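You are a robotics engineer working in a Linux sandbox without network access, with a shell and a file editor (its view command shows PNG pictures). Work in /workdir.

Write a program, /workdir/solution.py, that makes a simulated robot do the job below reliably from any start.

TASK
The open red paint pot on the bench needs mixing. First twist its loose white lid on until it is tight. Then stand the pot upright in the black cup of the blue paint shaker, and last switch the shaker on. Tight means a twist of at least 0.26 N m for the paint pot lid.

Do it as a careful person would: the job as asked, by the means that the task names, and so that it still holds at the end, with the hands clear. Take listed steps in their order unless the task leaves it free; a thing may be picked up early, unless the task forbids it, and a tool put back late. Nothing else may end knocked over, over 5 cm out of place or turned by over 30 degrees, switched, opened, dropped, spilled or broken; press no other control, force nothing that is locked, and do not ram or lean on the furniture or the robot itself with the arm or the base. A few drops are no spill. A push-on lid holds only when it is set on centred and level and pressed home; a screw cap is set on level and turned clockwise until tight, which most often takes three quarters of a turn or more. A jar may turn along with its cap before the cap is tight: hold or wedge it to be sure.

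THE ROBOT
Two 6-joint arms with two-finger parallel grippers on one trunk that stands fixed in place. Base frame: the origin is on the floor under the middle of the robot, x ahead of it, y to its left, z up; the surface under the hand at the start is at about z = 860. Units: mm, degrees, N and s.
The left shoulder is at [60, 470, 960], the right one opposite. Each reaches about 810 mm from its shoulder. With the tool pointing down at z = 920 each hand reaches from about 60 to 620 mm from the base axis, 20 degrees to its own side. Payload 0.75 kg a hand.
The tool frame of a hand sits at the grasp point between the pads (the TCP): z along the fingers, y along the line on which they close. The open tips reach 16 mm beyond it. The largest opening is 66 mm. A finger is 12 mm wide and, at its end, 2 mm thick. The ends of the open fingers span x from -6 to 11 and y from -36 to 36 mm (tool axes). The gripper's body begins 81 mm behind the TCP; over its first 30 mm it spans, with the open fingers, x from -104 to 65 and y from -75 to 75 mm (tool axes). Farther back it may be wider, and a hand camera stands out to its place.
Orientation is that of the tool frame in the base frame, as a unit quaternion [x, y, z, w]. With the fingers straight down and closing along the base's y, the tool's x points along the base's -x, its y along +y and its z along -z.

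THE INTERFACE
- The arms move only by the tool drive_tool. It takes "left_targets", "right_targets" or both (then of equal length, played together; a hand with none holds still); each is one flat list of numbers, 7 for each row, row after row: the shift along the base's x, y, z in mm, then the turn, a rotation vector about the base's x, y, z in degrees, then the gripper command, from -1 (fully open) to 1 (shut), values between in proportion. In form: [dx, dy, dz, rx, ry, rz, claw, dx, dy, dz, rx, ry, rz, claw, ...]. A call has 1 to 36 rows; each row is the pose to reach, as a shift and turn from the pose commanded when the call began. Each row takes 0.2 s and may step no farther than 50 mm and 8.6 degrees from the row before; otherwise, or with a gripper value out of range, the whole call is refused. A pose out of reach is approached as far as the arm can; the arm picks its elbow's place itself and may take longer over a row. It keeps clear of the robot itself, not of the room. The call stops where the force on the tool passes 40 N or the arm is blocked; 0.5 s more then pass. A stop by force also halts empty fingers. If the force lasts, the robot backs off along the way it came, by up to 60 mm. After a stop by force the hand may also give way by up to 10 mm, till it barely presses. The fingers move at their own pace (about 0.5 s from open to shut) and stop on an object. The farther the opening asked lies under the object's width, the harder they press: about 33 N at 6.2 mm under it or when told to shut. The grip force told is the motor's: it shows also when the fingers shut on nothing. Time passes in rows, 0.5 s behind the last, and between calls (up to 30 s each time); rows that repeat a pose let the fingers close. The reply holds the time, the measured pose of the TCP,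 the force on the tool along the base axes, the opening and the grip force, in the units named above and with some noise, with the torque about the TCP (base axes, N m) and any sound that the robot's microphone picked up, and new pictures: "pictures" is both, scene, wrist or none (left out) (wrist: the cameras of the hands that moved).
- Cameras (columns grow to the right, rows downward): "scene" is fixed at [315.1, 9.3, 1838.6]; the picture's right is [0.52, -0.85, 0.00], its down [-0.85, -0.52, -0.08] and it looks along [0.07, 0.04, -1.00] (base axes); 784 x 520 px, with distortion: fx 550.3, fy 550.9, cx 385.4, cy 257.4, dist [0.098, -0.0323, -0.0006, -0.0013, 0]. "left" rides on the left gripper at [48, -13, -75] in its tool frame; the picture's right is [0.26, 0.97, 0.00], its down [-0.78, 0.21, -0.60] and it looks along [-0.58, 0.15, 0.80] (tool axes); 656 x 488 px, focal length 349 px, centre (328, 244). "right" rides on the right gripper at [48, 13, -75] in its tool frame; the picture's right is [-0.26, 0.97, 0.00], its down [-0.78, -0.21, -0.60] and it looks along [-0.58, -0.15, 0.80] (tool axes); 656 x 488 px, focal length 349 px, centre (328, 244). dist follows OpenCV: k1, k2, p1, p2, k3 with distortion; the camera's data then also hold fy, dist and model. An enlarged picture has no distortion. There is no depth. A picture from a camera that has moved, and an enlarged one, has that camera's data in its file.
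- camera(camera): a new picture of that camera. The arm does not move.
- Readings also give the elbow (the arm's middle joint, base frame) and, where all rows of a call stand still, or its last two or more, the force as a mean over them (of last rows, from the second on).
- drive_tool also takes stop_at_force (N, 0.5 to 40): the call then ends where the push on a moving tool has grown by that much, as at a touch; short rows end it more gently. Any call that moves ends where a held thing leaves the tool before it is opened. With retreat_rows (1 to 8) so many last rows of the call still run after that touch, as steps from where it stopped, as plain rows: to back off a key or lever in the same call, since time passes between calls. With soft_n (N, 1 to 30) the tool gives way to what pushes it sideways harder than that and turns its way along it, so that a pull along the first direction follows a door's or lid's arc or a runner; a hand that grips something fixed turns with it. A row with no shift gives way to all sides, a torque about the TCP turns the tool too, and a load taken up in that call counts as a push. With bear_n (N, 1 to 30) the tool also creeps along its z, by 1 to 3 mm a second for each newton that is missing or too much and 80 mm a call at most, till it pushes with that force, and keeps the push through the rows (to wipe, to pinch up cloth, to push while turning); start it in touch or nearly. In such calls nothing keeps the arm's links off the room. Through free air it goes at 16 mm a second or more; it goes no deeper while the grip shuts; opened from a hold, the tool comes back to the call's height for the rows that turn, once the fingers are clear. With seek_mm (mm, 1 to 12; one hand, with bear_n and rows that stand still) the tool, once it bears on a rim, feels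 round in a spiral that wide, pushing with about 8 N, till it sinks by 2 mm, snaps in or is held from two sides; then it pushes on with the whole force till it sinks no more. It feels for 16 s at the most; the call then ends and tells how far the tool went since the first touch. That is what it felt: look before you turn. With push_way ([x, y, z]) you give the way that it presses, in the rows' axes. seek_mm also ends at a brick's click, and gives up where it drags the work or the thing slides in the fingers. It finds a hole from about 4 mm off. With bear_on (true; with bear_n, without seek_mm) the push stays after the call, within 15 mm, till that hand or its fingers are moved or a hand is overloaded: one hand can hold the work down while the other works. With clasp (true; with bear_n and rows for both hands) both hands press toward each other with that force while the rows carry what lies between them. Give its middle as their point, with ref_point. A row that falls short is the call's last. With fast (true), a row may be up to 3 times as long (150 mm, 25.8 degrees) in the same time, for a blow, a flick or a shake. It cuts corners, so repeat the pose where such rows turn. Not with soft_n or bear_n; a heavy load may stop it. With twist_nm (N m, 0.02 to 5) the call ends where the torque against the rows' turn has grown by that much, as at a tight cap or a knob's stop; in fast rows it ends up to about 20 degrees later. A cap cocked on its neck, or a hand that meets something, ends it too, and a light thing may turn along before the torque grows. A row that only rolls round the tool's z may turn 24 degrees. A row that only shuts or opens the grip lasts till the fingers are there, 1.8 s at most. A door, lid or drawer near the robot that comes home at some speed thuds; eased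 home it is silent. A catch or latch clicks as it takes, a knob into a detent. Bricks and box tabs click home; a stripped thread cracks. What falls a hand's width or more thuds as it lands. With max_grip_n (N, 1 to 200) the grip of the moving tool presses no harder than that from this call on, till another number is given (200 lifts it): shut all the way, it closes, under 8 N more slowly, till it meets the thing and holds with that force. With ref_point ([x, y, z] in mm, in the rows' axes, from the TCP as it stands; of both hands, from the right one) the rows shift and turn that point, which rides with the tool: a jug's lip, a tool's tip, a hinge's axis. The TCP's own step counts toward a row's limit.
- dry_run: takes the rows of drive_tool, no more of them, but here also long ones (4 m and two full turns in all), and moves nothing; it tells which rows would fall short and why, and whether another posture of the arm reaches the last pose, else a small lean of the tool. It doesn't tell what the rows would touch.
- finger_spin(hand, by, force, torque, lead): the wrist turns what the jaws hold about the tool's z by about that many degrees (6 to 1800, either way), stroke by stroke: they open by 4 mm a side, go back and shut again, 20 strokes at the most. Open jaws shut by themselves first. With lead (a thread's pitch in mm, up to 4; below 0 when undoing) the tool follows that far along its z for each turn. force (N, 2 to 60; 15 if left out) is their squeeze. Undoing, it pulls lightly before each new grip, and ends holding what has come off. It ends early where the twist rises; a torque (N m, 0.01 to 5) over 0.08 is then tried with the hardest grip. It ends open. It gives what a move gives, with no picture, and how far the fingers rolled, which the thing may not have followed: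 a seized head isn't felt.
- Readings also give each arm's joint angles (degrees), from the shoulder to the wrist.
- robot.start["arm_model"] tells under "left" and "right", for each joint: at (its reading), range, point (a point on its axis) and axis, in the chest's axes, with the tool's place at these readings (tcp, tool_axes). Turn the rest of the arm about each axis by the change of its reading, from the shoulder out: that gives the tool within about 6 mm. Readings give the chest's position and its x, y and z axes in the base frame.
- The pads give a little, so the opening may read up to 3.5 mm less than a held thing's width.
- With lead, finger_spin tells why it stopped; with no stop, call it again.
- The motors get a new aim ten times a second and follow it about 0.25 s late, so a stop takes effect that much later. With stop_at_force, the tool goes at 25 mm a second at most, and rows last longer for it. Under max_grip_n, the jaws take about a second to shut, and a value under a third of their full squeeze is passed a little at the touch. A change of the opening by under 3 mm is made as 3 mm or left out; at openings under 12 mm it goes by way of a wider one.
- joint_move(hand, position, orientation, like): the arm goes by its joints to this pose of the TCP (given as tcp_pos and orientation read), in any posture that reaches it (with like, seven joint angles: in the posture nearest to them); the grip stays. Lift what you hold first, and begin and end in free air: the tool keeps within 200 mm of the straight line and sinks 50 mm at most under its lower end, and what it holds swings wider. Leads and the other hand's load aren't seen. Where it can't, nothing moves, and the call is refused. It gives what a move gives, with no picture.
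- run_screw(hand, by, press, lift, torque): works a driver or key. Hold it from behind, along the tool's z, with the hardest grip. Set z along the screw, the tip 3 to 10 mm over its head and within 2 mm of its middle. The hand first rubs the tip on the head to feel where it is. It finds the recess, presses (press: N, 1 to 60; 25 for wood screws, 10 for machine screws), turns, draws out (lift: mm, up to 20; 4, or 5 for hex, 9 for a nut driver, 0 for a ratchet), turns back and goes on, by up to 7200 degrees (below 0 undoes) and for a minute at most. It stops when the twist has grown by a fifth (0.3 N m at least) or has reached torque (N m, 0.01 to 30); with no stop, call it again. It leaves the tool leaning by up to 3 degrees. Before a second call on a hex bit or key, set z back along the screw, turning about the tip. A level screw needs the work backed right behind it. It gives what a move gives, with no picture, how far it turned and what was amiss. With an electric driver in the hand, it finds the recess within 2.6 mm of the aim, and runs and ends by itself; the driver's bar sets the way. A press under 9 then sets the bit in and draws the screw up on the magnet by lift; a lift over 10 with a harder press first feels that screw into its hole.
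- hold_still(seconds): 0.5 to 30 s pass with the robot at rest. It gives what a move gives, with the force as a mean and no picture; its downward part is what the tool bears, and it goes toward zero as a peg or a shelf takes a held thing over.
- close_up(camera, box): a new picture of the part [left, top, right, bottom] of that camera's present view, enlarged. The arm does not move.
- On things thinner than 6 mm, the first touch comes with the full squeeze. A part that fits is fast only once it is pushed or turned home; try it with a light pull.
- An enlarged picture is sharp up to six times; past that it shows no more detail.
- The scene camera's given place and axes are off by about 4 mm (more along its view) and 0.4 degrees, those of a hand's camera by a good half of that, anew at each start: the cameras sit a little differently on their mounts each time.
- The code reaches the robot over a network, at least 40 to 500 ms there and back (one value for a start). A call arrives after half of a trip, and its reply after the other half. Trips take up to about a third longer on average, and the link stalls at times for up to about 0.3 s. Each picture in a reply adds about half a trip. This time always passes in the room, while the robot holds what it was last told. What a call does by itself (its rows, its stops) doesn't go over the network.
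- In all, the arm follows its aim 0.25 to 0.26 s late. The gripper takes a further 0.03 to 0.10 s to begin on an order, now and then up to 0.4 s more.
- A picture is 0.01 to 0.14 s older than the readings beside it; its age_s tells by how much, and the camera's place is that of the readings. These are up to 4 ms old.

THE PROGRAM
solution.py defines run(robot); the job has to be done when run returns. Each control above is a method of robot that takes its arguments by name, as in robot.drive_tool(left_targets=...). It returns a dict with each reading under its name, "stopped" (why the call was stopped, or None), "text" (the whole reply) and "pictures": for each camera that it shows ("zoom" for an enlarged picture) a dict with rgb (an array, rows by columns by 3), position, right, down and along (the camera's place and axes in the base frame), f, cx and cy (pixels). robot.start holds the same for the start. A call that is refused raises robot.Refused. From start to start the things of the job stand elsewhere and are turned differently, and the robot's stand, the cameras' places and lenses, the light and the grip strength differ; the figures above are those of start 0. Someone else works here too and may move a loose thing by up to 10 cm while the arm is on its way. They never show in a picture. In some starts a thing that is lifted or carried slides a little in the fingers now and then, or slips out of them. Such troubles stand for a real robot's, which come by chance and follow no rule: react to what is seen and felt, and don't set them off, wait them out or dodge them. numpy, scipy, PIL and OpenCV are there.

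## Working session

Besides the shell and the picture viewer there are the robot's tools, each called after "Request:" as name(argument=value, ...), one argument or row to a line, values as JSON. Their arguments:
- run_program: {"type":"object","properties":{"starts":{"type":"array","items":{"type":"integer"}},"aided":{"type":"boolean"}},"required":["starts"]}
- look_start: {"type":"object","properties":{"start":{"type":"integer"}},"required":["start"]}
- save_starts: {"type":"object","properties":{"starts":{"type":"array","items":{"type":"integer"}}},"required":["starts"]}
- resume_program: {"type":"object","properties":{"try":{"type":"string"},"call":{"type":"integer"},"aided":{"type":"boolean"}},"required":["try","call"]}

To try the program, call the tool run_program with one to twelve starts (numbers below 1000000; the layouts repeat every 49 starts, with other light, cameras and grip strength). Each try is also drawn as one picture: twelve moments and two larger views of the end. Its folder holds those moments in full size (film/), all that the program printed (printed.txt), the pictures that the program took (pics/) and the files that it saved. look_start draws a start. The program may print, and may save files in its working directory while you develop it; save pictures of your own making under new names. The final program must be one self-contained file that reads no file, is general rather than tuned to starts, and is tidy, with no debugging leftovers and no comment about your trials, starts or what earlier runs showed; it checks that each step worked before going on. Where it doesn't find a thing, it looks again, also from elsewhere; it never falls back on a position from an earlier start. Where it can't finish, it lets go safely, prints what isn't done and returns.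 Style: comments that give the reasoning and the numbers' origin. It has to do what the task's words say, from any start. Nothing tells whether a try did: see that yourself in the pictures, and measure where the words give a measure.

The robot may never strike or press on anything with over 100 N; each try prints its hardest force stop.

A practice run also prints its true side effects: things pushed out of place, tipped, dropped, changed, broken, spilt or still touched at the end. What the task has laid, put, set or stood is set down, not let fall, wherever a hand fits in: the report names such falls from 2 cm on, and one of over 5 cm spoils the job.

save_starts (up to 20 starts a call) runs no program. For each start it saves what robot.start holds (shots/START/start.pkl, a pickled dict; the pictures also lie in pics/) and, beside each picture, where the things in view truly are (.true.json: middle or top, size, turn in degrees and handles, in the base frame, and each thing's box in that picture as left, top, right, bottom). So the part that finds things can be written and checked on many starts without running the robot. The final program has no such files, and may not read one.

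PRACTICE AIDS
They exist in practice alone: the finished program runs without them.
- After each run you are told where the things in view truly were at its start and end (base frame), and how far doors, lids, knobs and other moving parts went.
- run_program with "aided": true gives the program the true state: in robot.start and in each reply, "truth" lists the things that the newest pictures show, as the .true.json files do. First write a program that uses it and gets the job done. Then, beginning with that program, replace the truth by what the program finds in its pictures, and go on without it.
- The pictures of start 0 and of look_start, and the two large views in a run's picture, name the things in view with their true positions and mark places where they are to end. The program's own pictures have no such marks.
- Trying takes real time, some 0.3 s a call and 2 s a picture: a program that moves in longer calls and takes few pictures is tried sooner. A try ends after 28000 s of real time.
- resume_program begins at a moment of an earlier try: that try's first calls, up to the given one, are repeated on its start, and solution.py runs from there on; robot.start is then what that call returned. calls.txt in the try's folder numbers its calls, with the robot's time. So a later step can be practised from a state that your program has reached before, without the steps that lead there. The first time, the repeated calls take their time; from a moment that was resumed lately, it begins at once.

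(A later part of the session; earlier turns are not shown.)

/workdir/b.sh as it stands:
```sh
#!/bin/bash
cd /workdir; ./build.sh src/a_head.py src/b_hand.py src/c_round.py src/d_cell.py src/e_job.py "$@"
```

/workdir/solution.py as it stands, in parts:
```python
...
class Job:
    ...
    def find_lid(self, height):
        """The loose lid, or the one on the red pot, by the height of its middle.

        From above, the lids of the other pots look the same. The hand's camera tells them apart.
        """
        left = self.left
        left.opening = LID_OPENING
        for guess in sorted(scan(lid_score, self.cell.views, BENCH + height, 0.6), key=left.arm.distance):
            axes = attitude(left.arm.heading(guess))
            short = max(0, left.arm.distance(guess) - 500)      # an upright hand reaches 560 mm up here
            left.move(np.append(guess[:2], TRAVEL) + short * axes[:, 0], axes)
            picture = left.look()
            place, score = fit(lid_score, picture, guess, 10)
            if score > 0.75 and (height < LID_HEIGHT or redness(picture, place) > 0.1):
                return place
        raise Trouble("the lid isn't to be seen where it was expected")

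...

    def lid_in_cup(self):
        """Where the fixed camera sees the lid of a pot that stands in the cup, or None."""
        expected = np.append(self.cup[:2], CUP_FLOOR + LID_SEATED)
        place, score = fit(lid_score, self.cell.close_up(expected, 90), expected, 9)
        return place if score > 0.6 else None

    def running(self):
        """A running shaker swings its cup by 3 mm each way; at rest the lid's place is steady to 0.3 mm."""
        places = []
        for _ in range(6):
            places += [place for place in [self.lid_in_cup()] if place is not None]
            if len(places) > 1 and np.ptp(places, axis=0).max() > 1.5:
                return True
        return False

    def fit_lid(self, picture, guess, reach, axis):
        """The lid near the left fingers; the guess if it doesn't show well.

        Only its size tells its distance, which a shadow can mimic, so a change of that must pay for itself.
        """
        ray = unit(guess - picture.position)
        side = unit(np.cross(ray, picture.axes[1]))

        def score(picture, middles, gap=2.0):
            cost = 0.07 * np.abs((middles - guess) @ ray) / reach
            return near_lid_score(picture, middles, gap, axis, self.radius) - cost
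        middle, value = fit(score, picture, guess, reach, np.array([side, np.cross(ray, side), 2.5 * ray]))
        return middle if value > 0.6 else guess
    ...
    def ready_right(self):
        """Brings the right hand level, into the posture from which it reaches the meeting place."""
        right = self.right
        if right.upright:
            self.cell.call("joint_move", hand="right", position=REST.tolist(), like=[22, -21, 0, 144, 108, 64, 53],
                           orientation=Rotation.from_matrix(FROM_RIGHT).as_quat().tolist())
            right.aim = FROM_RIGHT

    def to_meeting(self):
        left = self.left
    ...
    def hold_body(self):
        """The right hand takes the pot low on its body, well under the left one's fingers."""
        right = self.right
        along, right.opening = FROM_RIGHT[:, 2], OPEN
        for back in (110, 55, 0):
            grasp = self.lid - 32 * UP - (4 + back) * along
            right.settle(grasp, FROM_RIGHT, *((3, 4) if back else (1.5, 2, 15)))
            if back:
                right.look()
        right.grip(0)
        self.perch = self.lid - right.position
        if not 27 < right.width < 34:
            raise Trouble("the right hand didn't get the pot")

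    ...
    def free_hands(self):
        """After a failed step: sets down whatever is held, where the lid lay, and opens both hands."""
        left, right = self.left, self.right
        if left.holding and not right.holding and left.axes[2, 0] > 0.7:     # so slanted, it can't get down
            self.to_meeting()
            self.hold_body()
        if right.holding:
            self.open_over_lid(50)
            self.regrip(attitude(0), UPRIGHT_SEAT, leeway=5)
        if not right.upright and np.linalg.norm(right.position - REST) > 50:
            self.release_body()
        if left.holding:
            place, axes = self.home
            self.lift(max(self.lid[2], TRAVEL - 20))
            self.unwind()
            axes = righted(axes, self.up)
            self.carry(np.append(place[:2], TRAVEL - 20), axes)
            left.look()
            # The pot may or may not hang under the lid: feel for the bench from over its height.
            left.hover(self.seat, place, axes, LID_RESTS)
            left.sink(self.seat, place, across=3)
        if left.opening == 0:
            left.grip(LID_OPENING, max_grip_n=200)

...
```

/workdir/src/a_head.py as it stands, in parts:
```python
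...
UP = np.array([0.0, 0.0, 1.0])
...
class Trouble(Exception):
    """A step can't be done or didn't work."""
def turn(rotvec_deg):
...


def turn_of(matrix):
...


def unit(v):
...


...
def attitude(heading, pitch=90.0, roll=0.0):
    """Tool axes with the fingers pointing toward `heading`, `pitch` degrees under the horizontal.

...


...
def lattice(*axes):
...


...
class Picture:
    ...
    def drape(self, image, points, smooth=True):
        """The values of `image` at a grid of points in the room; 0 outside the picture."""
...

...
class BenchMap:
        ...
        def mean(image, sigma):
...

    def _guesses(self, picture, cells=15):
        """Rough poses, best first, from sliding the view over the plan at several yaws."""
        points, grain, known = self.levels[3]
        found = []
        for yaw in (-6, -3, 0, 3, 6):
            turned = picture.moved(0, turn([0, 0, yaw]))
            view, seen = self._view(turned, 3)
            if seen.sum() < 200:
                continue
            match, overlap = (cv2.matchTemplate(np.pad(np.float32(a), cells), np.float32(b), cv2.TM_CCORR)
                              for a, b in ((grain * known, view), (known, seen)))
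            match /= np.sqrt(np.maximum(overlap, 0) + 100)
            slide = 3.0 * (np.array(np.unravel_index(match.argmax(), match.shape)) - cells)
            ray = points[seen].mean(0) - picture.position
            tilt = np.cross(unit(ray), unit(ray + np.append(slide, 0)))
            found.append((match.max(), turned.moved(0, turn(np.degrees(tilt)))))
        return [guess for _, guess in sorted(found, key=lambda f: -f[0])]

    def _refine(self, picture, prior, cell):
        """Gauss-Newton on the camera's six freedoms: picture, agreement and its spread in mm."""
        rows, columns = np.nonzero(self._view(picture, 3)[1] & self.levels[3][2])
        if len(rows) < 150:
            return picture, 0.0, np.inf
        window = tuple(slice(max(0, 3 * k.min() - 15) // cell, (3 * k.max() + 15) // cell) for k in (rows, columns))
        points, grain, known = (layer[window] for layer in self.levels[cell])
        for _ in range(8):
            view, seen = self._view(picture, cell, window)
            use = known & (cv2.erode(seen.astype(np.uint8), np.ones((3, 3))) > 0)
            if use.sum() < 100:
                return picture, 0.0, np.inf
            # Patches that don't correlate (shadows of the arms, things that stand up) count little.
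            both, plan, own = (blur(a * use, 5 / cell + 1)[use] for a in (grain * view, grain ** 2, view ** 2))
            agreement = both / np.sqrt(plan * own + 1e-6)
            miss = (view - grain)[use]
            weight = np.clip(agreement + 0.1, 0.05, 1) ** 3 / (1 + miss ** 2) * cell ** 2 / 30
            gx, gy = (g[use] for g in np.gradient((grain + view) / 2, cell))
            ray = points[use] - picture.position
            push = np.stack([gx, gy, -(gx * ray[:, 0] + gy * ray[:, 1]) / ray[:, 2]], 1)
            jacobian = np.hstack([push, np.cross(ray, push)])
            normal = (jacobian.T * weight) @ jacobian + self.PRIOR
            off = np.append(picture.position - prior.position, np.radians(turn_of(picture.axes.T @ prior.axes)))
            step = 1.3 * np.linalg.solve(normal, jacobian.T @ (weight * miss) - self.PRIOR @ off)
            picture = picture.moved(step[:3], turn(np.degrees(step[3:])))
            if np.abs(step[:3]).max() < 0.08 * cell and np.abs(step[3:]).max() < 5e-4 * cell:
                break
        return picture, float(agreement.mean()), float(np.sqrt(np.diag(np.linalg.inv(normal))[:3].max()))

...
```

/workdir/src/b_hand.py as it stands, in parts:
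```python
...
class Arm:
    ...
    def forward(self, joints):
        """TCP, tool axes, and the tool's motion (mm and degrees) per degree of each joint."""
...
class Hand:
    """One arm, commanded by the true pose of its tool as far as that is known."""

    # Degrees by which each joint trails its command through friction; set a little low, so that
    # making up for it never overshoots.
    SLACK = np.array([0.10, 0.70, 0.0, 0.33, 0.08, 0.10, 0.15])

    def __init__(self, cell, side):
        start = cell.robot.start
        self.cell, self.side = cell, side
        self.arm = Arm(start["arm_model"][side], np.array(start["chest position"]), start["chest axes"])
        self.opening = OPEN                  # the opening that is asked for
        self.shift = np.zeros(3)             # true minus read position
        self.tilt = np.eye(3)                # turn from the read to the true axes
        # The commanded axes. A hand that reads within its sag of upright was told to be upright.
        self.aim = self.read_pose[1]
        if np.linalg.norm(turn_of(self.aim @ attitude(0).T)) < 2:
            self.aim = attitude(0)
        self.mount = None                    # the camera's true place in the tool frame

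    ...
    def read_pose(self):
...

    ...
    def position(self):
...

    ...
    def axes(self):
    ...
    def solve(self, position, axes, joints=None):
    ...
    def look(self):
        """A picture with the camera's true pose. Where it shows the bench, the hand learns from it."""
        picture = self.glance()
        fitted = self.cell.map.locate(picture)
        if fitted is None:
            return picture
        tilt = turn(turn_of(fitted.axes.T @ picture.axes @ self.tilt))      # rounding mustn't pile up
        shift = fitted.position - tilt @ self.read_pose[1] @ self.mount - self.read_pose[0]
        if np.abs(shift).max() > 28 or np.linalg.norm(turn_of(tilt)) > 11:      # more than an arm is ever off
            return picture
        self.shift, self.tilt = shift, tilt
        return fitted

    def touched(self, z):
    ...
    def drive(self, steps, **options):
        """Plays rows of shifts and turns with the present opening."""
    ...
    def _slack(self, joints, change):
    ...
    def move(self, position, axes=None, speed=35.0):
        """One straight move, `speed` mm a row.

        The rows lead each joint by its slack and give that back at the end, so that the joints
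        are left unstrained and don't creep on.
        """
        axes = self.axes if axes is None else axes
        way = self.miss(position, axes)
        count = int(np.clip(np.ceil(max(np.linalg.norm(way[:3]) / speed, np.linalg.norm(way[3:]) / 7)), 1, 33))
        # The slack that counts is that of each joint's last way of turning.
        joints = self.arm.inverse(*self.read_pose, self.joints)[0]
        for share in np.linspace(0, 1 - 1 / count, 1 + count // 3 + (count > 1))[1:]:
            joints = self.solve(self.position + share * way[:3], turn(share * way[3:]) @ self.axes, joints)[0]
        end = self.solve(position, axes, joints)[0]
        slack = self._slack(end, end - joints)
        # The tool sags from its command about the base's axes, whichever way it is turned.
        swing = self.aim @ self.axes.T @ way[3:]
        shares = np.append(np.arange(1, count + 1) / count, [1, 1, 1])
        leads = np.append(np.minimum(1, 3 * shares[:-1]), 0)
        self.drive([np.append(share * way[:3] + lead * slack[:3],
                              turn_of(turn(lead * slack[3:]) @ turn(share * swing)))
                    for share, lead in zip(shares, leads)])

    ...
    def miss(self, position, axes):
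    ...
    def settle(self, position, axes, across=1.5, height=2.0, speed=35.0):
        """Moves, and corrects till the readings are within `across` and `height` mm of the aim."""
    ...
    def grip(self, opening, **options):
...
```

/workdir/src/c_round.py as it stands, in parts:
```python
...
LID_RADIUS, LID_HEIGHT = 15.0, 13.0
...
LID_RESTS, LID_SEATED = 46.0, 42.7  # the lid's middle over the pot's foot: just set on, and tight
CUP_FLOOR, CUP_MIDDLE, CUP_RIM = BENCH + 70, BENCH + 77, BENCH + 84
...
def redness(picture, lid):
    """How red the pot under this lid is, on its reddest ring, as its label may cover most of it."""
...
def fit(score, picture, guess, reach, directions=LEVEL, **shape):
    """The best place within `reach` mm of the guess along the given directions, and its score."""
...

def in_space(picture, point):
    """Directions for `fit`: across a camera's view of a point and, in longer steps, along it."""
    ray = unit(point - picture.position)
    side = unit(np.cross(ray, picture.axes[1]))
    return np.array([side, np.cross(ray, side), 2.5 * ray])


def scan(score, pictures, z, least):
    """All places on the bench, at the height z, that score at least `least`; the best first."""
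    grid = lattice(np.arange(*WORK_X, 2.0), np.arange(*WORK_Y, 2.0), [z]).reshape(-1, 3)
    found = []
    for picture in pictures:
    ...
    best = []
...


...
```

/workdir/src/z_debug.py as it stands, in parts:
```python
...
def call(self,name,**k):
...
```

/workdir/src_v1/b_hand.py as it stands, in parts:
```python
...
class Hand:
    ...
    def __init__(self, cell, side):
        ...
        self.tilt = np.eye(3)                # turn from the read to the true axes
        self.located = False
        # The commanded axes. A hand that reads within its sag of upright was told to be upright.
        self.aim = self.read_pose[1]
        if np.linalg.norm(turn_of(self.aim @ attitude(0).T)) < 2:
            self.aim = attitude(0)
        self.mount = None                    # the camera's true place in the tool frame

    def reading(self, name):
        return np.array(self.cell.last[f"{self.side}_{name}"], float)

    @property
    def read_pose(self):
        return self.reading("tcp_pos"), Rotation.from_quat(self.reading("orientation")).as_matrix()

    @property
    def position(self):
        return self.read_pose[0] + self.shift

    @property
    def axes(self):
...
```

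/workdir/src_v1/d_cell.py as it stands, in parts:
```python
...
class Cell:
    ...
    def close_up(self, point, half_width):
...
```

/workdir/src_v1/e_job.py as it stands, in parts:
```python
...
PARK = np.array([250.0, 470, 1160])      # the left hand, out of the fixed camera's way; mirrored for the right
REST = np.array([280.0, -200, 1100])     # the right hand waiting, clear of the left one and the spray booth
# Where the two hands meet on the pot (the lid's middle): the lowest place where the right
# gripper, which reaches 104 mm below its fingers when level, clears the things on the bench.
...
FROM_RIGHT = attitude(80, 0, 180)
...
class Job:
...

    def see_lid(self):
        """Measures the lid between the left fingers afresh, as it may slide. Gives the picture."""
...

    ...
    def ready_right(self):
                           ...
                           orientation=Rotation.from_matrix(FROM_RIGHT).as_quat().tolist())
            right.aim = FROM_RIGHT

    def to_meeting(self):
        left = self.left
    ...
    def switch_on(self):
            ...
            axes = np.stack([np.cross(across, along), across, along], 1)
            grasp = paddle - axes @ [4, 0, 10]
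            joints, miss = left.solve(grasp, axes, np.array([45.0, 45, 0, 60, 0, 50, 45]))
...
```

```bash
cd /workdir && python3 - <<'E'
import re
def sub(path, old, new, count=1):
    s=open(path).read(); assert s.count(old)>=1, (path, old); s=s.replace(old,new,count); open(path,'w').write(s)

# ---- Hand: joint offsets
B='src/b_hand.py'
sub(B,'''    SLACK = np.array([0.10, 0.70, 0.0, 0.33, 0.08, 0.10, 0.15])
''','''    SLACK = np.array([0.10, 0.70, 0.0, 0.33, 0.08, 0.10, 0.15])
    # Degrees by which each joint's zero may be off (the wrist makes the task sheet's 2 to 6), and
    # the mm and degrees of a hand's error that the zeros don't explain.
    ZEROS = np.diag(np.array([1.0, 1, 0, 1, 2.5, 2.5, 2.5]) ** 2)
    UNEXPLAINED = np.diag(np.array([5.0, 5, 3, 0.5, 0.5, 0.5]) ** 2)
''')
sub(B,'''        # The commanded axes.''','''        self.zeros = np.zeros(7)             # true minus read joint angles
        self.posture = self.joints           # the joints for which shift and tilt hold
        self.located = False                 # whether the last look showed where the hand is
        # The commanded axes.''')
sub(B,'''        if fitted is None:
            return picture
        tilt = turn(turn_of(fitted.axes.T @ picture.axes @ self.tilt))      # rounding mustn't pile up
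        shift = fitted.position - tilt @ self.read_pose[1] @ self.mount - self.read_pose[0]
        if np.abs(shift).max() > 28 or np.linalg.norm(turn_of(tilt)) > 11:      # more than an arm is ever off
            return picture
        self.shift, self.tilt = shift, tilt
        return fitted
''','''        self.located = False
        if fitted is None:
            return picture
        change = fitted.axes.T @ picture.axes
        tilt = turn(turn_of(change @ self.tilt))      # rounding mustn't pile up
        shift = fitted.position - tilt @ self.read_pose[1] @ self.mount - self.read_pose[0]
        if np.abs(shift - self.shift).max() > 35 or np.linalg.norm(turn_of(change)) > 14:      # a false fit
            return picture
        self.shift, self.tilt, self.posture, self.located = shift, tilt, self.joints, True
        jacobian = self.arm.forward(self.joints)[2]
        self.zeros = self.ZEROS @ jacobian.T @ np.linalg.solve(jacobian @ self.ZEROS @ jacobian.T + self.UNEXPLAINED,
                                                               np.append(shift, turn_of(tilt)))
        return fitted

    def foresee(self, joints):
        """Carries the hand's known error over to another posture, where it may differ by 40 mm."""
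        change = (self.arm.forward(joints)[2] - self.arm.forward(self.posture)[2]) @ self.zeros
        self.shift, self.tilt, self.posture = self.shift + change[:3], turn(change[3:]) @ self.tilt, joints
''')
sub(B,'''        slack = self._slack(end, end - joints)
''','''        slack = self._slack(end, end - joints)
        self.foresee(end)
        way = self.miss(position, axes)
''')
A='src/a_head.py'
sub(A,'def _guesses(self, picture, cells=15):','def _guesses(self, picture, cells=25):')
sub(A,'for yaw in (-6, -3, 0, 3, 6):','for yaw in range(-12, 13, 3):')

C='src/c_round.py'
s=open(C).read()
i=s.index('def in_space'); j=s.index('def scan')
s=s[:i]+'''def fit_in_space(score, picture, guess, reach, **shape):
    """`fit` across the camera's view and, in longer steps, along it.

    Only a thing's size tells its distance, which a shadow can mimic, so a change of that must pay for itself.
    """
    ray = unit(guess - picture.position)
    side = unit(np.cross(ray, picture.axes[1]))

    def net_score(picture, places, gap=2.0):
        return score(picture, places, gap, **shape) - 0.07 * np.abs((places - guess) @ ray) / reach
    return fit(net_score, picture, guess, reach, np.array([side, np.cross(ray, side), 2.5 * ray]))


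'''+s[j:]
open(C,'w').write(s)

J='src/e_job.py'
s=open(J).read()
i=s.index('    def lid_in_cup'); j=s.index('    def see_lid')
s=s[:i]+'''    def lid_in_cup(self):
        """Where the fixed camera sees the white lid of a pot that stands in the cup, or None."""
        top = np.append(self.cup[:2], CUP_FLOOR + LID_SEATED + LID_HEIGHT / 2)
        picture = self.cell.close_up(top, 90)
        points = top + lattice(*[np.arange(-24, 24.1, 0.5)] * 2, [0])[:, :, 0]
        # In its weakest colour the lid is over three times as bright as the cup, the shaker and the bench.
        weakest = picture.rgb.min(-1)
        white = points[picture.drape(weakest, points) > 2.2 * np.median(weakest)]
        if len(white) * 0.5 ** 2 > 0.7 * np.pi * LID_RADIUS ** 2 and np.linalg.norm(white.mean(0) - top) < 10:
            return white.mean(0)
        return None

    def running(self):
        """A running shaker swings its cup by 3 mm each way; at rest the lid's place is steady to 0.1 mm."""
        places = []
        for _ in range(8):
            places += [place for place in [self.lid_in_cup()] if place is not None]
            if len(places) > 1 and np.ptp(places, axis=0).max() > 1.5:
                return True
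        return False

    def fit_lid(self, picture, guess, reach, axis):
        """The lid near the left fingers; the guess if it doesn't show well."""
        middle, score = fit_in_space(near_lid_score, picture, guess, reach, axis=axis, radius=self.radius)
        return middle if score > 0.6 else guess

'''+s[j:]
open(J,'w').write(s)
sub(J,'redness(picture, place) > 0.1)','redness(picture, place) > 0.14)')
sub(J,'''        if right.upright:
            self.cell.call("joint_move"''','''        if right.upright:
            # Once level, its camera sees little of the bench, so it learns its error beforehand.
            right.move(LOOKOUT, attitude(0))
            right.look()
            right.move(PARK * [1, -1, 1], attitude(0))
            self.cell.call("joint_move"''')
sub(J,'''            right.aim = FROM_RIGHT
''','''            right.aim = FROM_RIGHT
            right.foresee(right.joints)
''')
sub(J,'''# Where the two hands meet''','''LOOKOUT = np.array([300.0, -40, 1100])   # from here the right hand's camera sees the middle of the bench
# Where the two hands meet''')
sub(J,'''        for back in (110, 55, 0):
            grasp = self.lid - 32 * UP - (4 + back) * along
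            right.settle(grasp, FROM_RIGHT, *((3, 4) if back else (1.5, 2, 15)))
            if back:
                right.look()
        right.grip(0)
''','''        foot = self.lid - (LID_RESTS + LID_SEATED) / 2 * UP
        grasp = self.lid - 32 * UP - 4 * along
        # The bench gives the hand's tilt, and the pot itself the way to it.
        for away in (20 * UP - 120 * along, -60 * along):
            right.settle(grasp + away, FROM_RIGHT, across=3, height=4)
            seen, score = fit_in_space(body_score, right.look(), foot, 30)
            if score > 0.55:
                right.shift = right.shift + foot - seen
        if score < 0.55 and not right.located:
            raise Trouble("the right hand's camera doesn't find the pot")
        right.settle(grasp, FROM_RIGHT, speed=15)
        right.grip(0)
''')
sub(J,'np.linalg.norm(right.position - REST) > 50:','right.position[1] > REST[1] + 60:')
sub(J,'grasp = paddle - axes @ [4, 0, 10]','grasp = paddle - axes @ [4, 0, 8]')
sub(J,'''        for _ in range(8):
            if not pinched or self.cell.clicks > clicks or left.position[2] > start + 14:
                break
            left.drive([np.append(share * 6 * UP, np.zeros(3)) for share in (0.5, 1, 1)])
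        left.grip(34, max_grip_n=200)
        left.move(left.position - 60 * along, speed=15)
''','''        try:
            for _ in range(8):
                if not pinched or self.cell.clicks > clicks or left.position[2] > start + 14:
                    break
                left.drive([np.append(share * 6 * UP, np.zeros(3)) for share in (0.5, 1, 1)])
        finally:
            left.grip(34, max_grip_n=200)
            left.move(left.position - 60 * along, speed=15)
''')
E
./b.sh src/z_debug.py && cat build.sh
```

```text
#!/bin/bash
cd /workdir; cat "$@" > solution.py; python3 -c "import ast;ast.parse(open('solution.py').read())"
```

Request:
run_program(
  starts=[14,22,23,2,20,12,13,4],
  aided=true,
)

```text
start 14: the program ran to its end; ended at 323 s after 230 calls; force stops 0; side effects: none; picture: runs/037_start14/film.png
truly, at the start (base frame, mm): paint pot middle [481.0, 135.0, 882.0], turned -25.0 degrees; paint shaker cup seat top [608.0, 30.0, 930.0], turned -90.0 degrees; paint shaker mode switch middle [530.0, 2.0, 887.0], turned to -0.0 degrees (shut 0.0, open 40.0); paint pot lid middle [365.0, -65.0, 903.0], turned -60.0 degrees; unpainted cat figure middle [350.0, -120.0, 892.0], turned -80.0 degrees; unpainted owl figure middle [380.0, 300.0, 894.0], turned -90.0 degrees; paint pot middle [365.0, -65.0, 882.0], turned -60.0 degrees; paint pot lid middle [430.0, 25.0, 903.0], turned -85.0 degrees; paint pot lid middle [450.0, 200.0, 866.0], turned 180.0 degrees; paint pot middle [430.0, 25.0, 882.0], turned -85.0 degrees; ultrasonic cleaner start key middle [546.0, 195.0, 902.0], slid to -0.0 (shut 0.0, open 3.0); plinth middle [370.0, 450.0, 871.0], turned -90.0 degrees; paint shaker cup middle [608.0, 30.0, 933.0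], slid to -0.0 (shut 0.0, open 4.0); cleaner tank middle [665.0, 250.0, 955.0], turned -180.0 degrees; paint shaker middle [600.0, 30.0, 890.0], turned -90.0 degrees; plinth middle [370.0, 530.0, 871.0], turned -90.0 degrees
truly, at the end (base frame, mm): paint pot middle [610.0, 25.0, 952.0], turned 145.0 degrees; paint shaker cup seat top [608.0, 28.0, 930.0], turned -91.0 degrees; paint shaker mode switch middle [529.0, 3.0, 899.0], turned to 39.9 degrees (shut 0.0, open 40.0); unpainted cat figure middle [350.0, -120.0, 892.0], turned -80.0 degrees; paint pot lid middle [365.0, -65.0, 903.0], turned -60.0 degrees; paint pot middle [365.0, -65.0, 882.0], turned -60.0 degrees; bench drill feed lever middle [551.0, 464.0, 1182.0], turned to -0.0 degrees (shut 0.0, open 60.0); bench drill power switch middle [535.0, 520.0, 1094.0], turned to -0.0 degrees (shut 0.0, open 40.0); plinth middle [370.0, 450.0, 871.0], turned -90.0 degrees; plinth middle [370.0, 530.0, 871.0], turned -90.0 degrees; paint pot lid middle [430.0, 25.0, 903.0], turned -85.0 degrees; unpainted owl figure middle [380.0, 300.0, 894.0], turned -90.0 degrees; paint pot middle [430.0, 25.0, 882.0], turned -85.0 degrees; bench drill quill middle [580.0, 520.0, 1027.0], slid to 0.0 (shut 0.0, open 56.0); bench drill chuck middle [580.0, 520.0, 992.0], turned to -0.0 degrees (shut 0.0, open 360.0); filament spool middle [380.0, 685.0, 883.0], turned -40.0 degrees
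truly, parts that move: paint shaker mode switch turns from 0 (shut) to 40 (open) degrees: -0 at the start, -0 to 40 on the way, 39.9 at the end; ultrasonic cleaner start key slides from 0 (shut) to 3 (open) mm: -0 at the start, -0 to -0 on the way, -0 at the end; paint shaker cup slides from 0 (shut) to 4 (open) mm: -0 at the start, -0 to 0.2 on the way, 0 at the end; bench drill quill slides from 0 (shut) to 56 (open) mm: 0 at the start, 0 to 0 on the way, 0 at the end; bench drill chuck turns from 0 (shut) to 360 (open) degrees: -0 at the start, -0 to -0 on the way, -0 at the end; bench drill bit slides from 0 (shut) to 14 (open) mm: -0 at the start, -0 to -0 on the way, -0 at the end; spray booth turntable turns from 0 (shut) to 360 (open) degrees: 0 at the start, 0 to 0 on the way, 0 at the end; paint shaker shaft slides from -3 (shut) to 3 (open) mm: 0 at the start, -3 to 3 on the way, 1.3 at the end
Done: the lid is tight, the pot stands in the cup and the shaker runs.

start 22: the program ran to its end; ended at 316 s after 231 calls; force stops 0; side effects: none; picture: runs/037_start22/film.png
truly, at the start (base frame, mm): paint pot middle [306.0, 233.0, 882.0], turned -118.0 degrees; paint shaker cup seat top [608.0, -20.0, 930.0], turned -90.0 degrees; paint shaker mode switch middle [530.0, -48.0, 887.0], turned to -0.0 degrees (shut 0.0, open 40.0); paint pot lid middle [365.0, -3.0, 903.0], turned -60.0 degrees; paint pot middle [365.0, -3.0, 882.0], turned -60.0 degrees; unpainted cat figure middle [350.0, -170.0, 892.0], turned -80.0 degrees; unpainted owl figure middle [380.0, 250.0, 894.0], turned -90.0 degrees; paint pot lid middle [430.0, 87.0, 903.0], turned -85.0 degrees; paint pot middle [430.0, 87.0, 882.0], turned -85.0 degrees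; bench drill feed lever middle [551.0, 414.0, 1182.0], turned to -0.0 degrees (shut 0.0, open 60.0); plinth middle [370.0, 400.0, 871.0], turned -90.0 degrees; paint pot lid middle [450.0, 150.0, 866.0], turned 180.0 degrees; bench drill power switch middle [535.0, 470.0, 1094.0], turned to -0.0 degrees (shut 0.0, open 40.0); paint shaker cup middle [608.0, -20.0, 933.0], slid to -0.0 (shut 0.0, open 4.0); ultrasonic cleaner start key middle [546.0, 145.0, 902.0], slid to -0.0 (shut 0.0, open 3.0); paint shaker middle [600.0, -20.0, 890.0], turned -90.0 degrees
truly, at the end (base frame, mm): paint pot middle [609.0, -14.0, 952.0], turned 57.0 degrees; paint shaker cup seat top [607.0, -17.0, 930.0], turned -91.0 degrees; paint shaker mode switch middle [528.0, -46.0, 899.0], turned to 39.9 degrees (shut 0.0, open 40.0); unpainted cat figure middle [350.0, -170.0, 892.0], turned -80.0 degrees; bench drill power switch middle [535.0, 470.0, 1094.0], turned to -0.0 degrees (shut 0.0, open 40.0); paint pot lid middle [365.0, -3.0, 903.0], turned -60.0 degrees; bench drill feed lever middle [551.0, 414.0, 1182.0], turned to -0.0 degrees (shut 0.0, open 60.0); paint pot middle [365.0, -3.0, 882.0], turned -60.0 degrees; plinth middle [370.0, 480.0, 871.0], turned -90.0 degrees; plinth middle [370.0, 400.0, 871.0], turned -90.0 degrees; bench drill quill middle [580.0, 470.0, 1027.0], slid to 0.0 (shut 0.0, open 56.0); filament spool middle [380.0, 635.0, 883.0], turned -40.0 degrees; bench drill chuck middle [580.0, 470.0, 992.0], turned to -0.0 degrees (shut 0.0, open 360.0); unpainted owl figure middle [380.0, 250.0, 894.0], turned -90.0 degrees; paint pot lid middle [430.0, 87.0, 903.0], turned -85.0 degrees; paint pot lid middle [609.0, -14.0, 973.0], turned 99.0 degrees
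truly, parts that move: paint shaker mode switch turns from 0 (shut) to 40 (open) degrees: -0 at the start, -0 to 40 on the way, 39.9 at the end; bench drill feed lever turns from 0 (shut) to 60 (open) degrees: -0 at the start, -0 to -0 on the way, -0 at the end; bench drill power switch turns from 0 (shut) to 40 (open) degrees: -0 at the start, -0 to -0 on the way, -0 at the end; paint shaker cup slides from 0 (shut) to 4 (open) mm: -0 at the start, -0 to 0.1 on the way, 0.1 at the end; ultrasonic cleaner start key slides from 0 (shut) to 3 (open) mm: -0 at the start, -0 to -0 on the way, -0 at the end; bench drill quill slides from 0 (shut) to 56 (open) mm: 0 at the start, 0 to 0 on the way, 0 at the end; bench drill chuck turns from 0 (shut) to 360 (open) degrees: -0 at the start, -0 to -0 on the way, -0 at the end; spray booth turntable turns from 0 (shut) to 360 (open) degrees: 0 at the start, 0 to 0 on the way, 0 at the end
Done: the lid is tight, the pot stands in the cup and the shaker runs.

start 23: the program ran to its end; ended at 309 s after 221 calls; force stops 0; side effects: none; picture: runs/037_start23/film.png
truly, at the start (base frame, mm): paint pot middle [344.0, 129.0, 882.0], turned -18.0 degrees; paint shaker cup seat top [608.0, -20.0, 930.0], turned -90.0 degrees; paint shaker mode switch middle [530.0, -48.0, 887.0], turned to -0.0 degrees (shut 0.0, open 40.0); paint pot lid middle [365.0, -93.0, 903.0], turned -60.0 degrees; unpainted owl figure middle [380.0, 250.0, 894.0], turned -90.0 degrees; paint pot middle [365.0, -93.0, 882.0], turned -60.0 degrees; unpainted cat figure middle [350.0, -170.0, 892.0], turned -80.0 degrees; paint pot lid middle [430.0, -3.0, 903.0], turned -85.0 degrees; paint pot middle [430.0, -3.0, 882.0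], turned -85.0 degrees; paint pot lid middle [450.0, 150.0, 866.0], turned 180.0 degrees; ultrasonic cleaner start key middle [546.0, 145.0, 902.0], slid to -0.0 (shut 0.0, open 3.0); plinth middle [370.0, 400.0, 871.0], turned -90.0 degrees; bench drill feed lever middle [551.0, 414.0, 1182.0], turned to -0.0 degrees (shut 0.0, open 60.0); paint shaker cup middle [608.0, -20.0, 933.0], slid to -0.0 (shut 0.0, open 4.0); bench drill power switch middle [535.0, 470.0, 1094.0], turned to -0.0 degrees (shut 0.0, open 40.0); paint shaker middle [600.0, -20.0, 890.0], turned -90.0 degrees
truly, at the end (base frame, mm): paint pot middle [607.0, -17.0, 952.0], turned 169.0 degrees; paint shaker cup seat top [608.0, -20.0, 930.0], turned -90.0 degrees; paint shaker mode switch middle [529.0, -48.0, 899.0], turned to 39.9 degrees (shut 0.0, open 40.0); unpainted cat figure middle [350.0, -170.0, 892.0], turned -80.0 degrees; paint pot lid middle [365.0, -93.0, 903.0], turned -60.0 degrees; paint pot middle [365.0, -93.0, 882.0], turned -60.0 degrees; bench drill power switch middle [535.0, 470.0, 1094.0], turned to -0.0 degrees (shut 0.0, open 40.0); bench drill feed lever middle [551.0, 414.0, 1182.0], turned to -0.0 degrees (shut 0.0, open 60.0); paint pot lid middle [430.0, -3.0, 903.0], turned -85.0 degrees; plinth middle [370.0, 480.0, 871.0], turned -90.0 degrees; plinth middle [370.0, 400.0, 871.0], turned -90.0 degrees; paint pot middle [430.0, -3.0, 882.0], turned -85.0 degrees; bench drill quill middle [580.0, 470.0, 1027.0], slid to 0.0 (shut 0.0, open 56.0); filament spool middle [380.0, 635.0, 883.0], turned -40.0 degrees; unpainted owl figure middle [380.0, 250.0, 894.0], turned -90.0 degrees; bench drill chuck middle [580.0, 470.0, 992.0], turned to -0.0 degrees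 (shut 0.0, open 360.0)
truly, parts that move: paint shaker mode switch turns from 0 (shut) to 40 (open) degrees: -0 at the start, -0 to 40 on the way, 39.9 at the end; ultrasonic cleaner start key slides from 0 (shut) to 3 (open) mm: -0 at the start, -0 to -0 on the way, -0 at the end; bench drill feed lever turns from 0 (shut) to 60 (open) degrees: -0 at the start, -0 to -0 on the way, -0 at the end; paint shaker cup slides from 0 (shut) to 4 (open) mm: -0 at the start, -0 to 0.1 on the way, -0 at the end; bench drill power switch turns from 0 (shut) to 40 (open) degrees: -0 at the start, -0 to -0 on the way, -0 at the end; bench drill quill slides from 0 (shut) to 56 (open) mm: 0 at the start, 0 to 0 on the way, 0 at the end; bench drill chuck turns from 0 (shut) to 360 (open) degrees: -0 at the start, -0 to -0 on the way, -0 at the end; spray booth turntable turns from 0 (shut) to 360 (open) degrees: 0 at the start, 0 to 0 on the way, 0 at the end
Done: the lid is tight, the pot stands in the cup and the shaker runs.

start 2: the program ran to its end; ended at 359 s after 256 calls; force stops 0; side effects: none; picture: runs/037_start2/film.png
truly, at the start (base frame, mm): paint pot middle [326.0, 24.0, 882.0], turned 47.0 degrees; paint shaker cup seat top [608.0, 30.0, 930.0], turned -90.0 degrees; paint shaker mode switch middle [530.0, 2.0, 887.0], turned to -0.0 degrees (shut 0.0, open 40.0); paint pot lid middle [365.0, -61.0, 903.0], turned -60.0 degrees; unpainted cat figure middle [350.0, -120.0, 892.0], turned -80.0 degrees; paint pot middle [365.0, -61.0, 882.0], turned -60.0 degrees; paint pot lid middle [430.0, 29.0, 903.0], turned -85.0 degrees; paint pot middle [430.0, 29.0, 882.0], turned -85.0 degrees; unpainted owl figure middle [380.0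, 300.0, 894.0], turned -90.0 degrees; paint pot lid middle [450.0, 200.0, 866.0], turned 180.0 degrees; ultrasonic cleaner start key middle [546.0, 195.0, 902.0], slid to -0.0 (shut 0.0, open 3.0); paint shaker cup middle [608.0, 30.0, 933.0], slid to -0.0 (shut 0.0, open 4.0); paint shaker middle [600.0, 30.0, 890.0], turned -90.0 degrees; plinth middle [370.0, 450.0, 871.0], turned -90.0 degrees; spray booth turntable middle [560.0, -311.0, 880.0], turned to 0.0 degrees (shut 0.0, open 360.0)
truly, at the end (base frame, mm): paint pot middle [606.0, 35.0, 952.0], turned -122.0 degrees; paint shaker cup seat top [608.0, 33.0, 930.0], turned -90.0 degrees; paint shaker mode switch middle [529.0, 2.0, 899.0], turned to 39.8 degrees (shut 0.0, open 40.0); unpainted cat figure middle [350.0, -120.0, 892.0], turned -80.0 degrees; paint pot lid middle [365.0, -61.0, 903.0], turned -60.0 degrees; paint pot middle [365.0, -61.0, 882.0], turned -60.0 degrees; bench drill feed lever middle [551.0, 464.0, 1182.0], turned to -0.0 degrees (shut 0.0, open 60.0); bench drill power switch middle [535.0, 520.0, 1094.0], turned to -0.0 degrees (shut 0.0, open 40.0); plinth middle [370.0, 450.0, 871.0], turned -90.0 degrees; plinth middle [370.0, 530.0, 871.0], turned -90.0 degrees; paint pot lid middle [430.0, 29.0, 903.0], turned -85.0 degrees; unpainted owl figure middle [380.0, 300.0, 894.0], turned -90.0 degrees; paint pot middle [430.0, 29.0, 882.0], turned -85.0 degrees; bench drill quill middle [580.0, 520.0, 1027.0], slid to 0.0 (shut 0.0, open 56.0); spray booth turntable middle [560.0, -311.0, 880.0], turned to 0.0 degrees (shut 0.0, open 360.0); bench drill chuck middle [580.0, 520.0, 992.0], turned to -0.0 degrees (shut 0.0, open 360.0)
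truly, parts that move: paint shaker mode switch turns from 0 (shut) to 40 (open) degrees: -0 at the start, -0 to 39.8 on the way, 39.8 at the end; ultrasonic cleaner start key slides from 0 (shut) to 3 (open) mm: -0 at the start, -0 to -0 on the way, -0 at the end; paint shaker cup slides from 0 (shut) to 4 (open) mm: -0 at the start, -0 to 0.1 on the way, 0 at the end; spray booth turntable turns from 0 (shut) to 360 (open) degrees: 0 at the start, 0 to 0 on the way, 0 at the end; spray booth fan switch turns from 0 (shut) to 40 (open) degrees: -0 at the start, -0 to -0 on the way, -0 at the end; bench drill quill slides from 0 (shut) to 56 (open) mm: 0 at the start, 0 to 0 on the way, 0 at the end; bench drill chuck turns from 0 (shut) to 360 (open) degrees: -0 at the start, -0 to -0 on the way, -0 at the end; bench drill bit slides from 0 (shut) to 14 (open) mm: -0 at the start, -0 to -0 on the way, -0 at the end
Done: the lid is tight, the pot stands in the cup and the shaker runs.

start 20: the program ran to its end; ended at 375 s after 251 calls; force stops 0; side effects: none; picture: runs/037_start20/film.png
truly, at the start (base frame, mm): paint pot middle [375.0, 216.0, 882.0], turned -102.0 degrees; paint shaker cup seat top [608.0, 30.0, 930.0], turned -90.0 degrees; paint shaker mode switch middle [530.0, 2.0, 887.0], turned to -0.0 degrees (shut 0.0, open 40.0); paint pot lid middle [365.0, -38.0, 903.0], turned -60.0 degrees; unpainted cat figure middle [350.0, -120.0, 892.0], turned -80.0 degrees; paint pot middle [365.0, -38.0, 882.0], turned -60.0 degrees; unpainted owl figure middle [380.0, 300.0, 894.0], turned -90.0 degrees; paint pot lid middle [430.0, 52.0, 903.0], turned -85.0 degrees; paint pot middle [430.0, 52.0, 882.0], turned -85.0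 degrees; paint pot lid middle [450.0, 200.0, 866.0], turned 180.0 degrees; plinth middle [370.0, 450.0, 871.0], turned -90.0 degrees; bench drill feed lever middle [551.0, 464.0, 1182.0], turned to -0.0 degrees (shut 0.0, open 60.0); ultrasonic cleaner start key middle [546.0, 195.0, 902.0], slid to -0.0 (shut 0.0, open 3.0); paint shaker cup middle [608.0, 30.0, 933.0], slid to -0.0 (shut 0.0, open 4.0); bench drill power switch middle [535.0, 520.0, 1094.0], turned to -0.0 degrees (shut 0.0, open 40.0); paint shaker middle [600.0, 30.0, 890.0], turned -90.0 degrees
truly, at the end (base frame, mm): paint pot middle [608.0, 32.0, 952.0], turned 63.0 degrees; paint shaker cup seat top [607.0, 33.0, 930.0], turned -91.0 degrees; paint shaker mode switch middle [528.0, 4.0, 899.0], turned to 39.9 degrees (shut 0.0, open 40.0); unpainted cat figure middle [350.0, -120.0, 892.0], turned -80.0 degrees; paint pot lid middle [365.0, -38.0, 903.0], turned -60.0 degrees; bench drill feed lever middle [551.0, 464.0, 1182.0], turned to -0.0 degrees (shut 0.0, open 60.0); paint pot middle [365.0, -38.0, 882.0], turned -60.0 degrees; bench drill power switch middle [535.0, 520.0, 1094.0], turned to -0.0 degrees (shut 0.0, open 40.0); plinth middle [370.0, 450.0, 871.0], turned -90.0 degrees; plinth middle [370.0, 530.0, 871.0], turned -90.0 degrees; unpainted owl figure middle [380.0, 300.0, 894.0], turned -90.0 degrees; paint pot lid middle [430.0, 52.0, 903.0], turned -85.0 degrees; bench drill quill middle [580.0, 520.0, 1027.0], slid to 0.0 (shut 0.0, open 56.0); paint pot middle [430.0, 52.0, 882.0], turned -85.0 degrees; spray booth turntable middle [560.0, -311.0, 880.0], turned to 0.0 degrees (shut 0.0, open 360.0); bench drill chuck middle [580.0, 520.0, 992.0], turned to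 -0.0 degrees (shut 0.0, open 360.0)
truly, parts that move: paint shaker mode switch turns from 0 (shut) to 40 (open) degrees: -0 at the start, -0 to 40 on the way, 39.9 at the end; bench drill feed lever turns from 0 (shut) to 60 (open) degrees: -0 at the start, -0 to -0 on the way, -0 at the end; ultrasonic cleaner start key slides from 0 (shut) to 3 (open) mm: -0 at the start, -0 to -0 on the way, -0 at the end; paint shaker cup slides from 0 (shut) to 4 (open) mm: -0 at the start, -0 to -0 on the way, -0 at the end; bench drill power switch turns from 0 (shut) to 40 (open) degrees: -0 at the start, -0 to -0 on the way, -0 at the end; spray booth fan switch turns from 0 (shut) to 40 (open) degrees: -0 at the start, -0 to -0 on the way, -0 at the end; bench drill quill slides from 0 (shut) to 56 (open) mm: 0 at the start, 0 to 0 on the way, 0 at the end; bench drill chuck turns from 0 (shut) to 360 (open) degrees: -0 at the start, -0 to -0 on the way, -0 at the end
Done: the lid is tight, the pot stands in the cup and the shaker runs.

start 12: the program ran to its end; ended at 430 s after 241 calls; force stops 0; side effects: none; picture: runs/037_start12/film.png
truly, at the start (base frame, mm): paint pot middle [337.0, 170.0, 882.0], turned 90.0 degrees; paint shaker cup seat top [608.0, -20.0, 930.0], turned -90.0 degrees; paint shaker mode switch middle [530.0, -48.0, 887.0], turned to -0.0 degrees (shut 0.0, open 40.0); paint pot lid middle [336.0, -60.0, 903.0], turned -60.0 degrees; paint pot middle [336.0, -60.0, 882.0], turned -60.0 degrees; unpainted owl figure middle [380.0, 250.0, 894.0], turned -90.0 degrees; paint pot lid middle [401.0, 30.0, 903.0], turned -85.0 degrees; unpainted cat figure middle [350.0, -170.0, 892.0], turned -80.0 degrees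; paint pot middle [401.0, 30.0, 882.0], turned -85.0 degrees; paint pot lid middle [450.0, 150.0, 866.0], turned 180.0 degrees; plinth middle [370.0, 400.0, 871.0], turned -90.0 degrees; ultrasonic cleaner start key middle [546.0, 145.0, 902.0], slid to -0.0 (shut 0.0, open 3.0); paint shaker cup middle [608.0, -20.0, 933.0], slid to -0.0 (shut 0.0, open 4.0); plinth middle [370.0, 480.0, 871.0], turned -90.0 degrees; paint shaker middle [600.0, -20.0, 890.0], turned -90.0 degrees; bench drill quill middle [580.0, 470.0, 1027.0], slid to 0.0 (shut 0.0, open 56.0)
truly, at the end (base frame, mm): paint pot middle [608.0, -25.0, 952.0], turned -97.0 degrees; paint shaker cup seat top [608.0, -23.0, 930.0], turned -90.0 degrees; paint shaker mode switch middle [529.0, -48.0, 899.0], turned to 39.9 degrees (shut 0.0, open 40.0); unpainted cat figure middle [350.0, -170.0, 892.0], turned -80.0 degrees; paint pot lid middle [336.0, -60.0, 903.0], turned -60.0 degrees; paint pot middle [336.0, -60.0, 882.0], turned -60.0 degrees; bench drill power switch middle [535.0, 470.0, 1094.0], turned to -0.0 degrees (shut 0.0, open 40.0); bench drill feed lever middle [551.0, 414.0, 1182.0], turned to -0.0 degrees (shut 0.0, open 60.0); paint pot lid middle [401.0, 30.0, 903.0], turned -85.0 degrees; plinth middle [370.0, 480.0, 871.0], turned -90.0 degrees; plinth middle [370.0, 400.0, 871.0], turned -90.0 degrees; paint pot middle [401.0, 30.0, 882.0], turned -85.0 degrees; filament spool middle [380.0, 635.0, 883.0], turned -40.0 degrees; bench drill quill middle [580.0, 470.0, 1027.0], slid to 0.0 (shut 0.0, open 56.0); bench drill chuck middle [580.0, 470.0, 992.0], turned to -0.0 degrees (shut 0.0, open 360.0); unpainted owl figure middle [380.0, 250.0, 894.0], turned -90.0 degrees
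truly, parts that move: paint shaker mode switch turns from 0 (shut) to 40 (open) degrees: -0 at the start, -0 to 40 on the way, 39.9 at the end; ultrasonic cleaner start key slides from 0 (shut) to 3 (open) mm: -0 at the start, -0 to -0 on the way, -0 at the end; paint shaker cup slides from 0 (shut) to 4 (open) mm: -0 at the start, -0 to 0.1 on the way, 0 at the end; bench drill quill slides from 0 (shut) to 56 (open) mm: 0 at the start, 0 to 0 on the way, 0 at the end; spray booth fan switch turns from 0 (shut) to 40 (open) degrees: -0 at the start, -0 to -0 on the way, -0 at the end; bench drill chuck turns from 0 (shut) to 360 (open) degrees: -0 at the start, -0 to -0 on the way, -0 at the end; bench drill bit slides from 0 (shut) to 14 (open) mm: -0 at the start, -0 to -0 on the way, -0 at the end; spray booth turntable turns from 0 (shut) to 360 (open) degrees: 0 at the start, 0 to 0 on the way, 0 at the end
Done: the lid is tight, the pot stands in the cup and the shaker runs.

start 13: the program ran to its end; ended at 340 s after 226 calls; force stops 0; side effects: none; picture: runs/037_start13/film.png
truly, at the start (base frame, mm): paint pot middle [374.0, 213.0, 882.0], turned 88.0 degrees; paint shaker cup seat top [658.0, 30.0, 930.0], turned -90.0 degrees; paint shaker mode switch middle [580.0, 2.0, 887.0], turned to -0.0 degrees (shut 0.0, open 40.0); unpainted cat figure middle [400.0, -120.0, 892.0], turned -80.0 degrees; paint pot lid middle [415.0, 48.0, 903.0], turned -60.0 degrees; unpainted owl figure middle [430.0, 300.0, 894.0], turned -90.0 degrees; paint pot middle [415.0, 48.0, 882.0], turned -60.0 degrees; paint pot lid middle [480.0, 138.0, 903.0], turned -85.0 degrees; paint pot middle [480.0, 138.0, 882.0], turned -85.0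 degrees; paint pot lid middle [500.0, 200.0, 866.0], turned 180.0 degrees; plinth middle [420.0, 450.0, 871.0], turned -90.0 degrees; ultrasonic cleaner start key middle [596.0, 195.0, 902.0], slid to -0.0 (shut 0.0, open 3.0); paint shaker cup middle [658.0, 30.0, 933.0], slid to -0.0 (shut 0.0, open 4.0); plinth middle [420.0, 530.0, 871.0], turned -90.0 degrees; paint shaker middle [650.0, 30.0, 890.0], turned -90.0 degrees
truly, at the end (base frame, mm): paint pot middle [656.0, 33.0, 952.0], turned -98.0 degrees; paint shaker cup seat top [657.0, 33.0, 930.0], turned -91.0 degrees; paint shaker mode switch middle [578.0, 4.0, 899.0], turned to 39.9 degrees (shut 0.0, open 40.0); unpainted cat figure middle [400.0, -120.0, 892.0], turned -80.0 degrees; bench drill power switch middle [585.0, 520.0, 1094.0], turned to -0.0 degrees (shut 0.0, open 40.0); paint pot lid middle [415.0, 48.0, 903.0], turned -60.0 degrees; plinth middle [420.0, 450.0, 871.0], turned -90.0 degrees; plinth middle [420.0, 530.0, 871.0], turned -90.0 degrees; paint pot middle [415.0, 48.0, 882.0], turned -60.0 degrees; unpainted owl figure middle [430.0, 300.0, 894.0], turned -90.0 degrees; bench drill quill middle [630.0, 520.0, 1027.0], slid to 0.0 (shut 0.0, open 56.0); filament spool middle [430.0, 685.0, 883.0], turned -40.0 degrees; spray booth turntable middle [610.0, -311.0, 880.0], turned to 0.0 degrees (shut 0.0, open 360.0); bench drill chuck middle [630.0, 520.0, 992.0], turned to -0.0 degrees (shut 0.0, open 360.0); paint pot lid middle [480.0, 138.0, 903.0], turned -85.0 degrees
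truly, parts that move: paint shaker mode switch turns from 0 (shut) to 40 (open) degrees: -0 at the start, -0 to 40 on the way, 39.9 at the end; ultrasonic cleaner start key slides from 0 (shut) to 3 (open) mm: -0 at the start, -0 to -0 on the way, -0 at the end; paint shaker cup slides from 0 (shut) to 4 (open) mm: -0 at the start, -0 to -0 on the way, 0 at the end; spray booth turntable turns from 0 (shut) to 360 (open) degrees: 0 at the start, 0 to 0 on the way, 0 at the end; paint shaker shaft slides from -3 (shut) to 3 (open) mm: 0 at the start, -2.7 to 3 on the way, 2.8 at the end; bench drill quill slides from 0 (shut) to 56 (open) mm: 0 at the start, 0 to 0 on the way, 0 at the end; bench drill chuck turns from 0 (shut) to 360 (open) degrees: -0 at the start, -0 to -0 on the way, -0 at the end; bench drill bit slides from 0 (shut) to 14 (open) mm: -0 at the start, -0 to -0 on the way, -0 at the end
Done: the lid is tight, the pot stands in the cup and the shaker runs.

start 4: the program ran to its end; ended at 375 s after 246 calls; force stops 0; side effects: none; picture: runs/037_start4/film.png
truly, at the start (base frame, mm): paint pot middle [303.0, 39.0, 882.0], turned -25.0 degrees; paint shaker cup seat top [608.0, -20.0, 930.0], turned -90.0 degrees; paint shaker mode switch middle [530.0, -48.0, 887.0], turned to -0.0 degrees (shut 0.0, open 40.0); paint pot lid middle [331.0, -60.0, 903.0], turned -60.0 degrees; unpainted owl figure middle [380.0, 250.0, 894.0], turned -90.0 degrees; paint pot middle [331.0, -60.0, 882.0], turned -60.0 degrees; unpainted cat figure middle [350.0, -170.0, 892.0], turned -80.0 degrees; paint pot lid middle [396.0, 30.0, 903.0], turned -85.0 degrees; paint pot lid middle [450.0, 150.0, 866.0], turned 180.0 degrees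; paint pot middle [396.0, 30.0, 882.0], turned -85.0 degrees; ultrasonic cleaner start key middle [546.0, 145.0, 902.0], slid to -0.0 (shut 0.0, open 3.0); plinth middle [370.0, 400.0, 871.0], turned -90.0 degrees; bench drill feed lever middle [551.0, 414.0, 1182.0], turned to -0.0 degrees (shut 0.0, open 60.0); bench drill power switch middle [535.0, 470.0, 1094.0], turned to -0.0 degrees (shut 0.0, open 40.0); paint shaker cup middle [608.0, -20.0, 933.0], slid to -0.0 (shut 0.0, open 4.0); cleaner tank middle [665.0, 200.0, 955.0], turned -180.0 degrees
truly, at the end (base frame, mm): paint pot middle [607.0, -14.0, 952.0], turned 172.0 degrees; paint shaker cup seat top [608.0, -17.0, 930.0], turned -90.0 degrees; paint shaker mode switch middle [529.0, -47.0, 899.0], turned to 39.9 degrees (shut 0.0, open 40.0); unpainted cat figure middle [350.0, -170.0, 892.0], turned -80.0 degrees; paint pot lid middle [331.0, -60.0, 903.0], turned -60.0 degrees; paint pot middle [331.0, -60.0, 882.0], turned -60.0 degrees; bench drill power switch middle [535.0, 470.0, 1094.0], turned to -0.0 degrees (shut 0.0, open 40.0); bench drill feed lever middle [551.0, 414.0, 1182.0], turned to -0.0 degrees (shut 0.0, open 60.0); paint pot lid middle [396.0, 30.0, 903.0], turned -85.0 degrees; plinth middle [370.0, 480.0, 871.0], turned -90.0 degrees; plinth middle [370.0, 400.0, 871.0], turned -90.0 degrees; paint pot middle [396.0, 30.0, 882.0], turned -85.0 degrees; bench drill quill middle [580.0, 470.0, 1027.0], slid to 0.0 (shut 0.0, open 56.0); filament spool middle [380.0, 635.0, 883.0], turned -40.0 degrees; unpainted owl figure middle [380.0, 250.0, 894.0], turned -90.0 degrees; bench drill chuck middle [580.0, 470.0, 992.0], turned to -0.0 degrees (shut 0.0, open 360.0)
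truly, parts that move: paint shaker mode switch turns from 0 (shut) to 40 (open) degrees: -0 at the start, -0 to 40 on the way, 39.9 at the end; ultrasonic cleaner start key slides from 0 (shut) to 3 (open) mm: -0 at the start, -0 to -0 on the way, -0 at the end; bench drill feed lever turns from 0 (shut) to 60 (open) degrees: -0 at the start, -0 to -0 on the way, -0 at the end; bench drill power switch turns from 0 (shut) to 40 (open) degrees: -0 at the start, -0 to -0 on the way, -0 at the end; paint shaker cup slides from 0 (shut) to 4 (open) mm: -0 at the start, -0 to 0.1 on the way, 0 at the end; spray booth fan switch turns from 0 (shut) to 40 (open) degrees: -0 at the start, -0 to -0 on the way, -0 at the end; bench drill quill slides from 0 (shut) to 56 (open) mm: 0 at the start, 0 to 0 on the way, 0 at the end; bench drill chuck turns from 0 (shut) to 360 (open) degrees: -0 at the start, -0 to -0 on the way, -0 at the end
Done: the lid is tight, the pot stands in the cup and the shaker runs.
```

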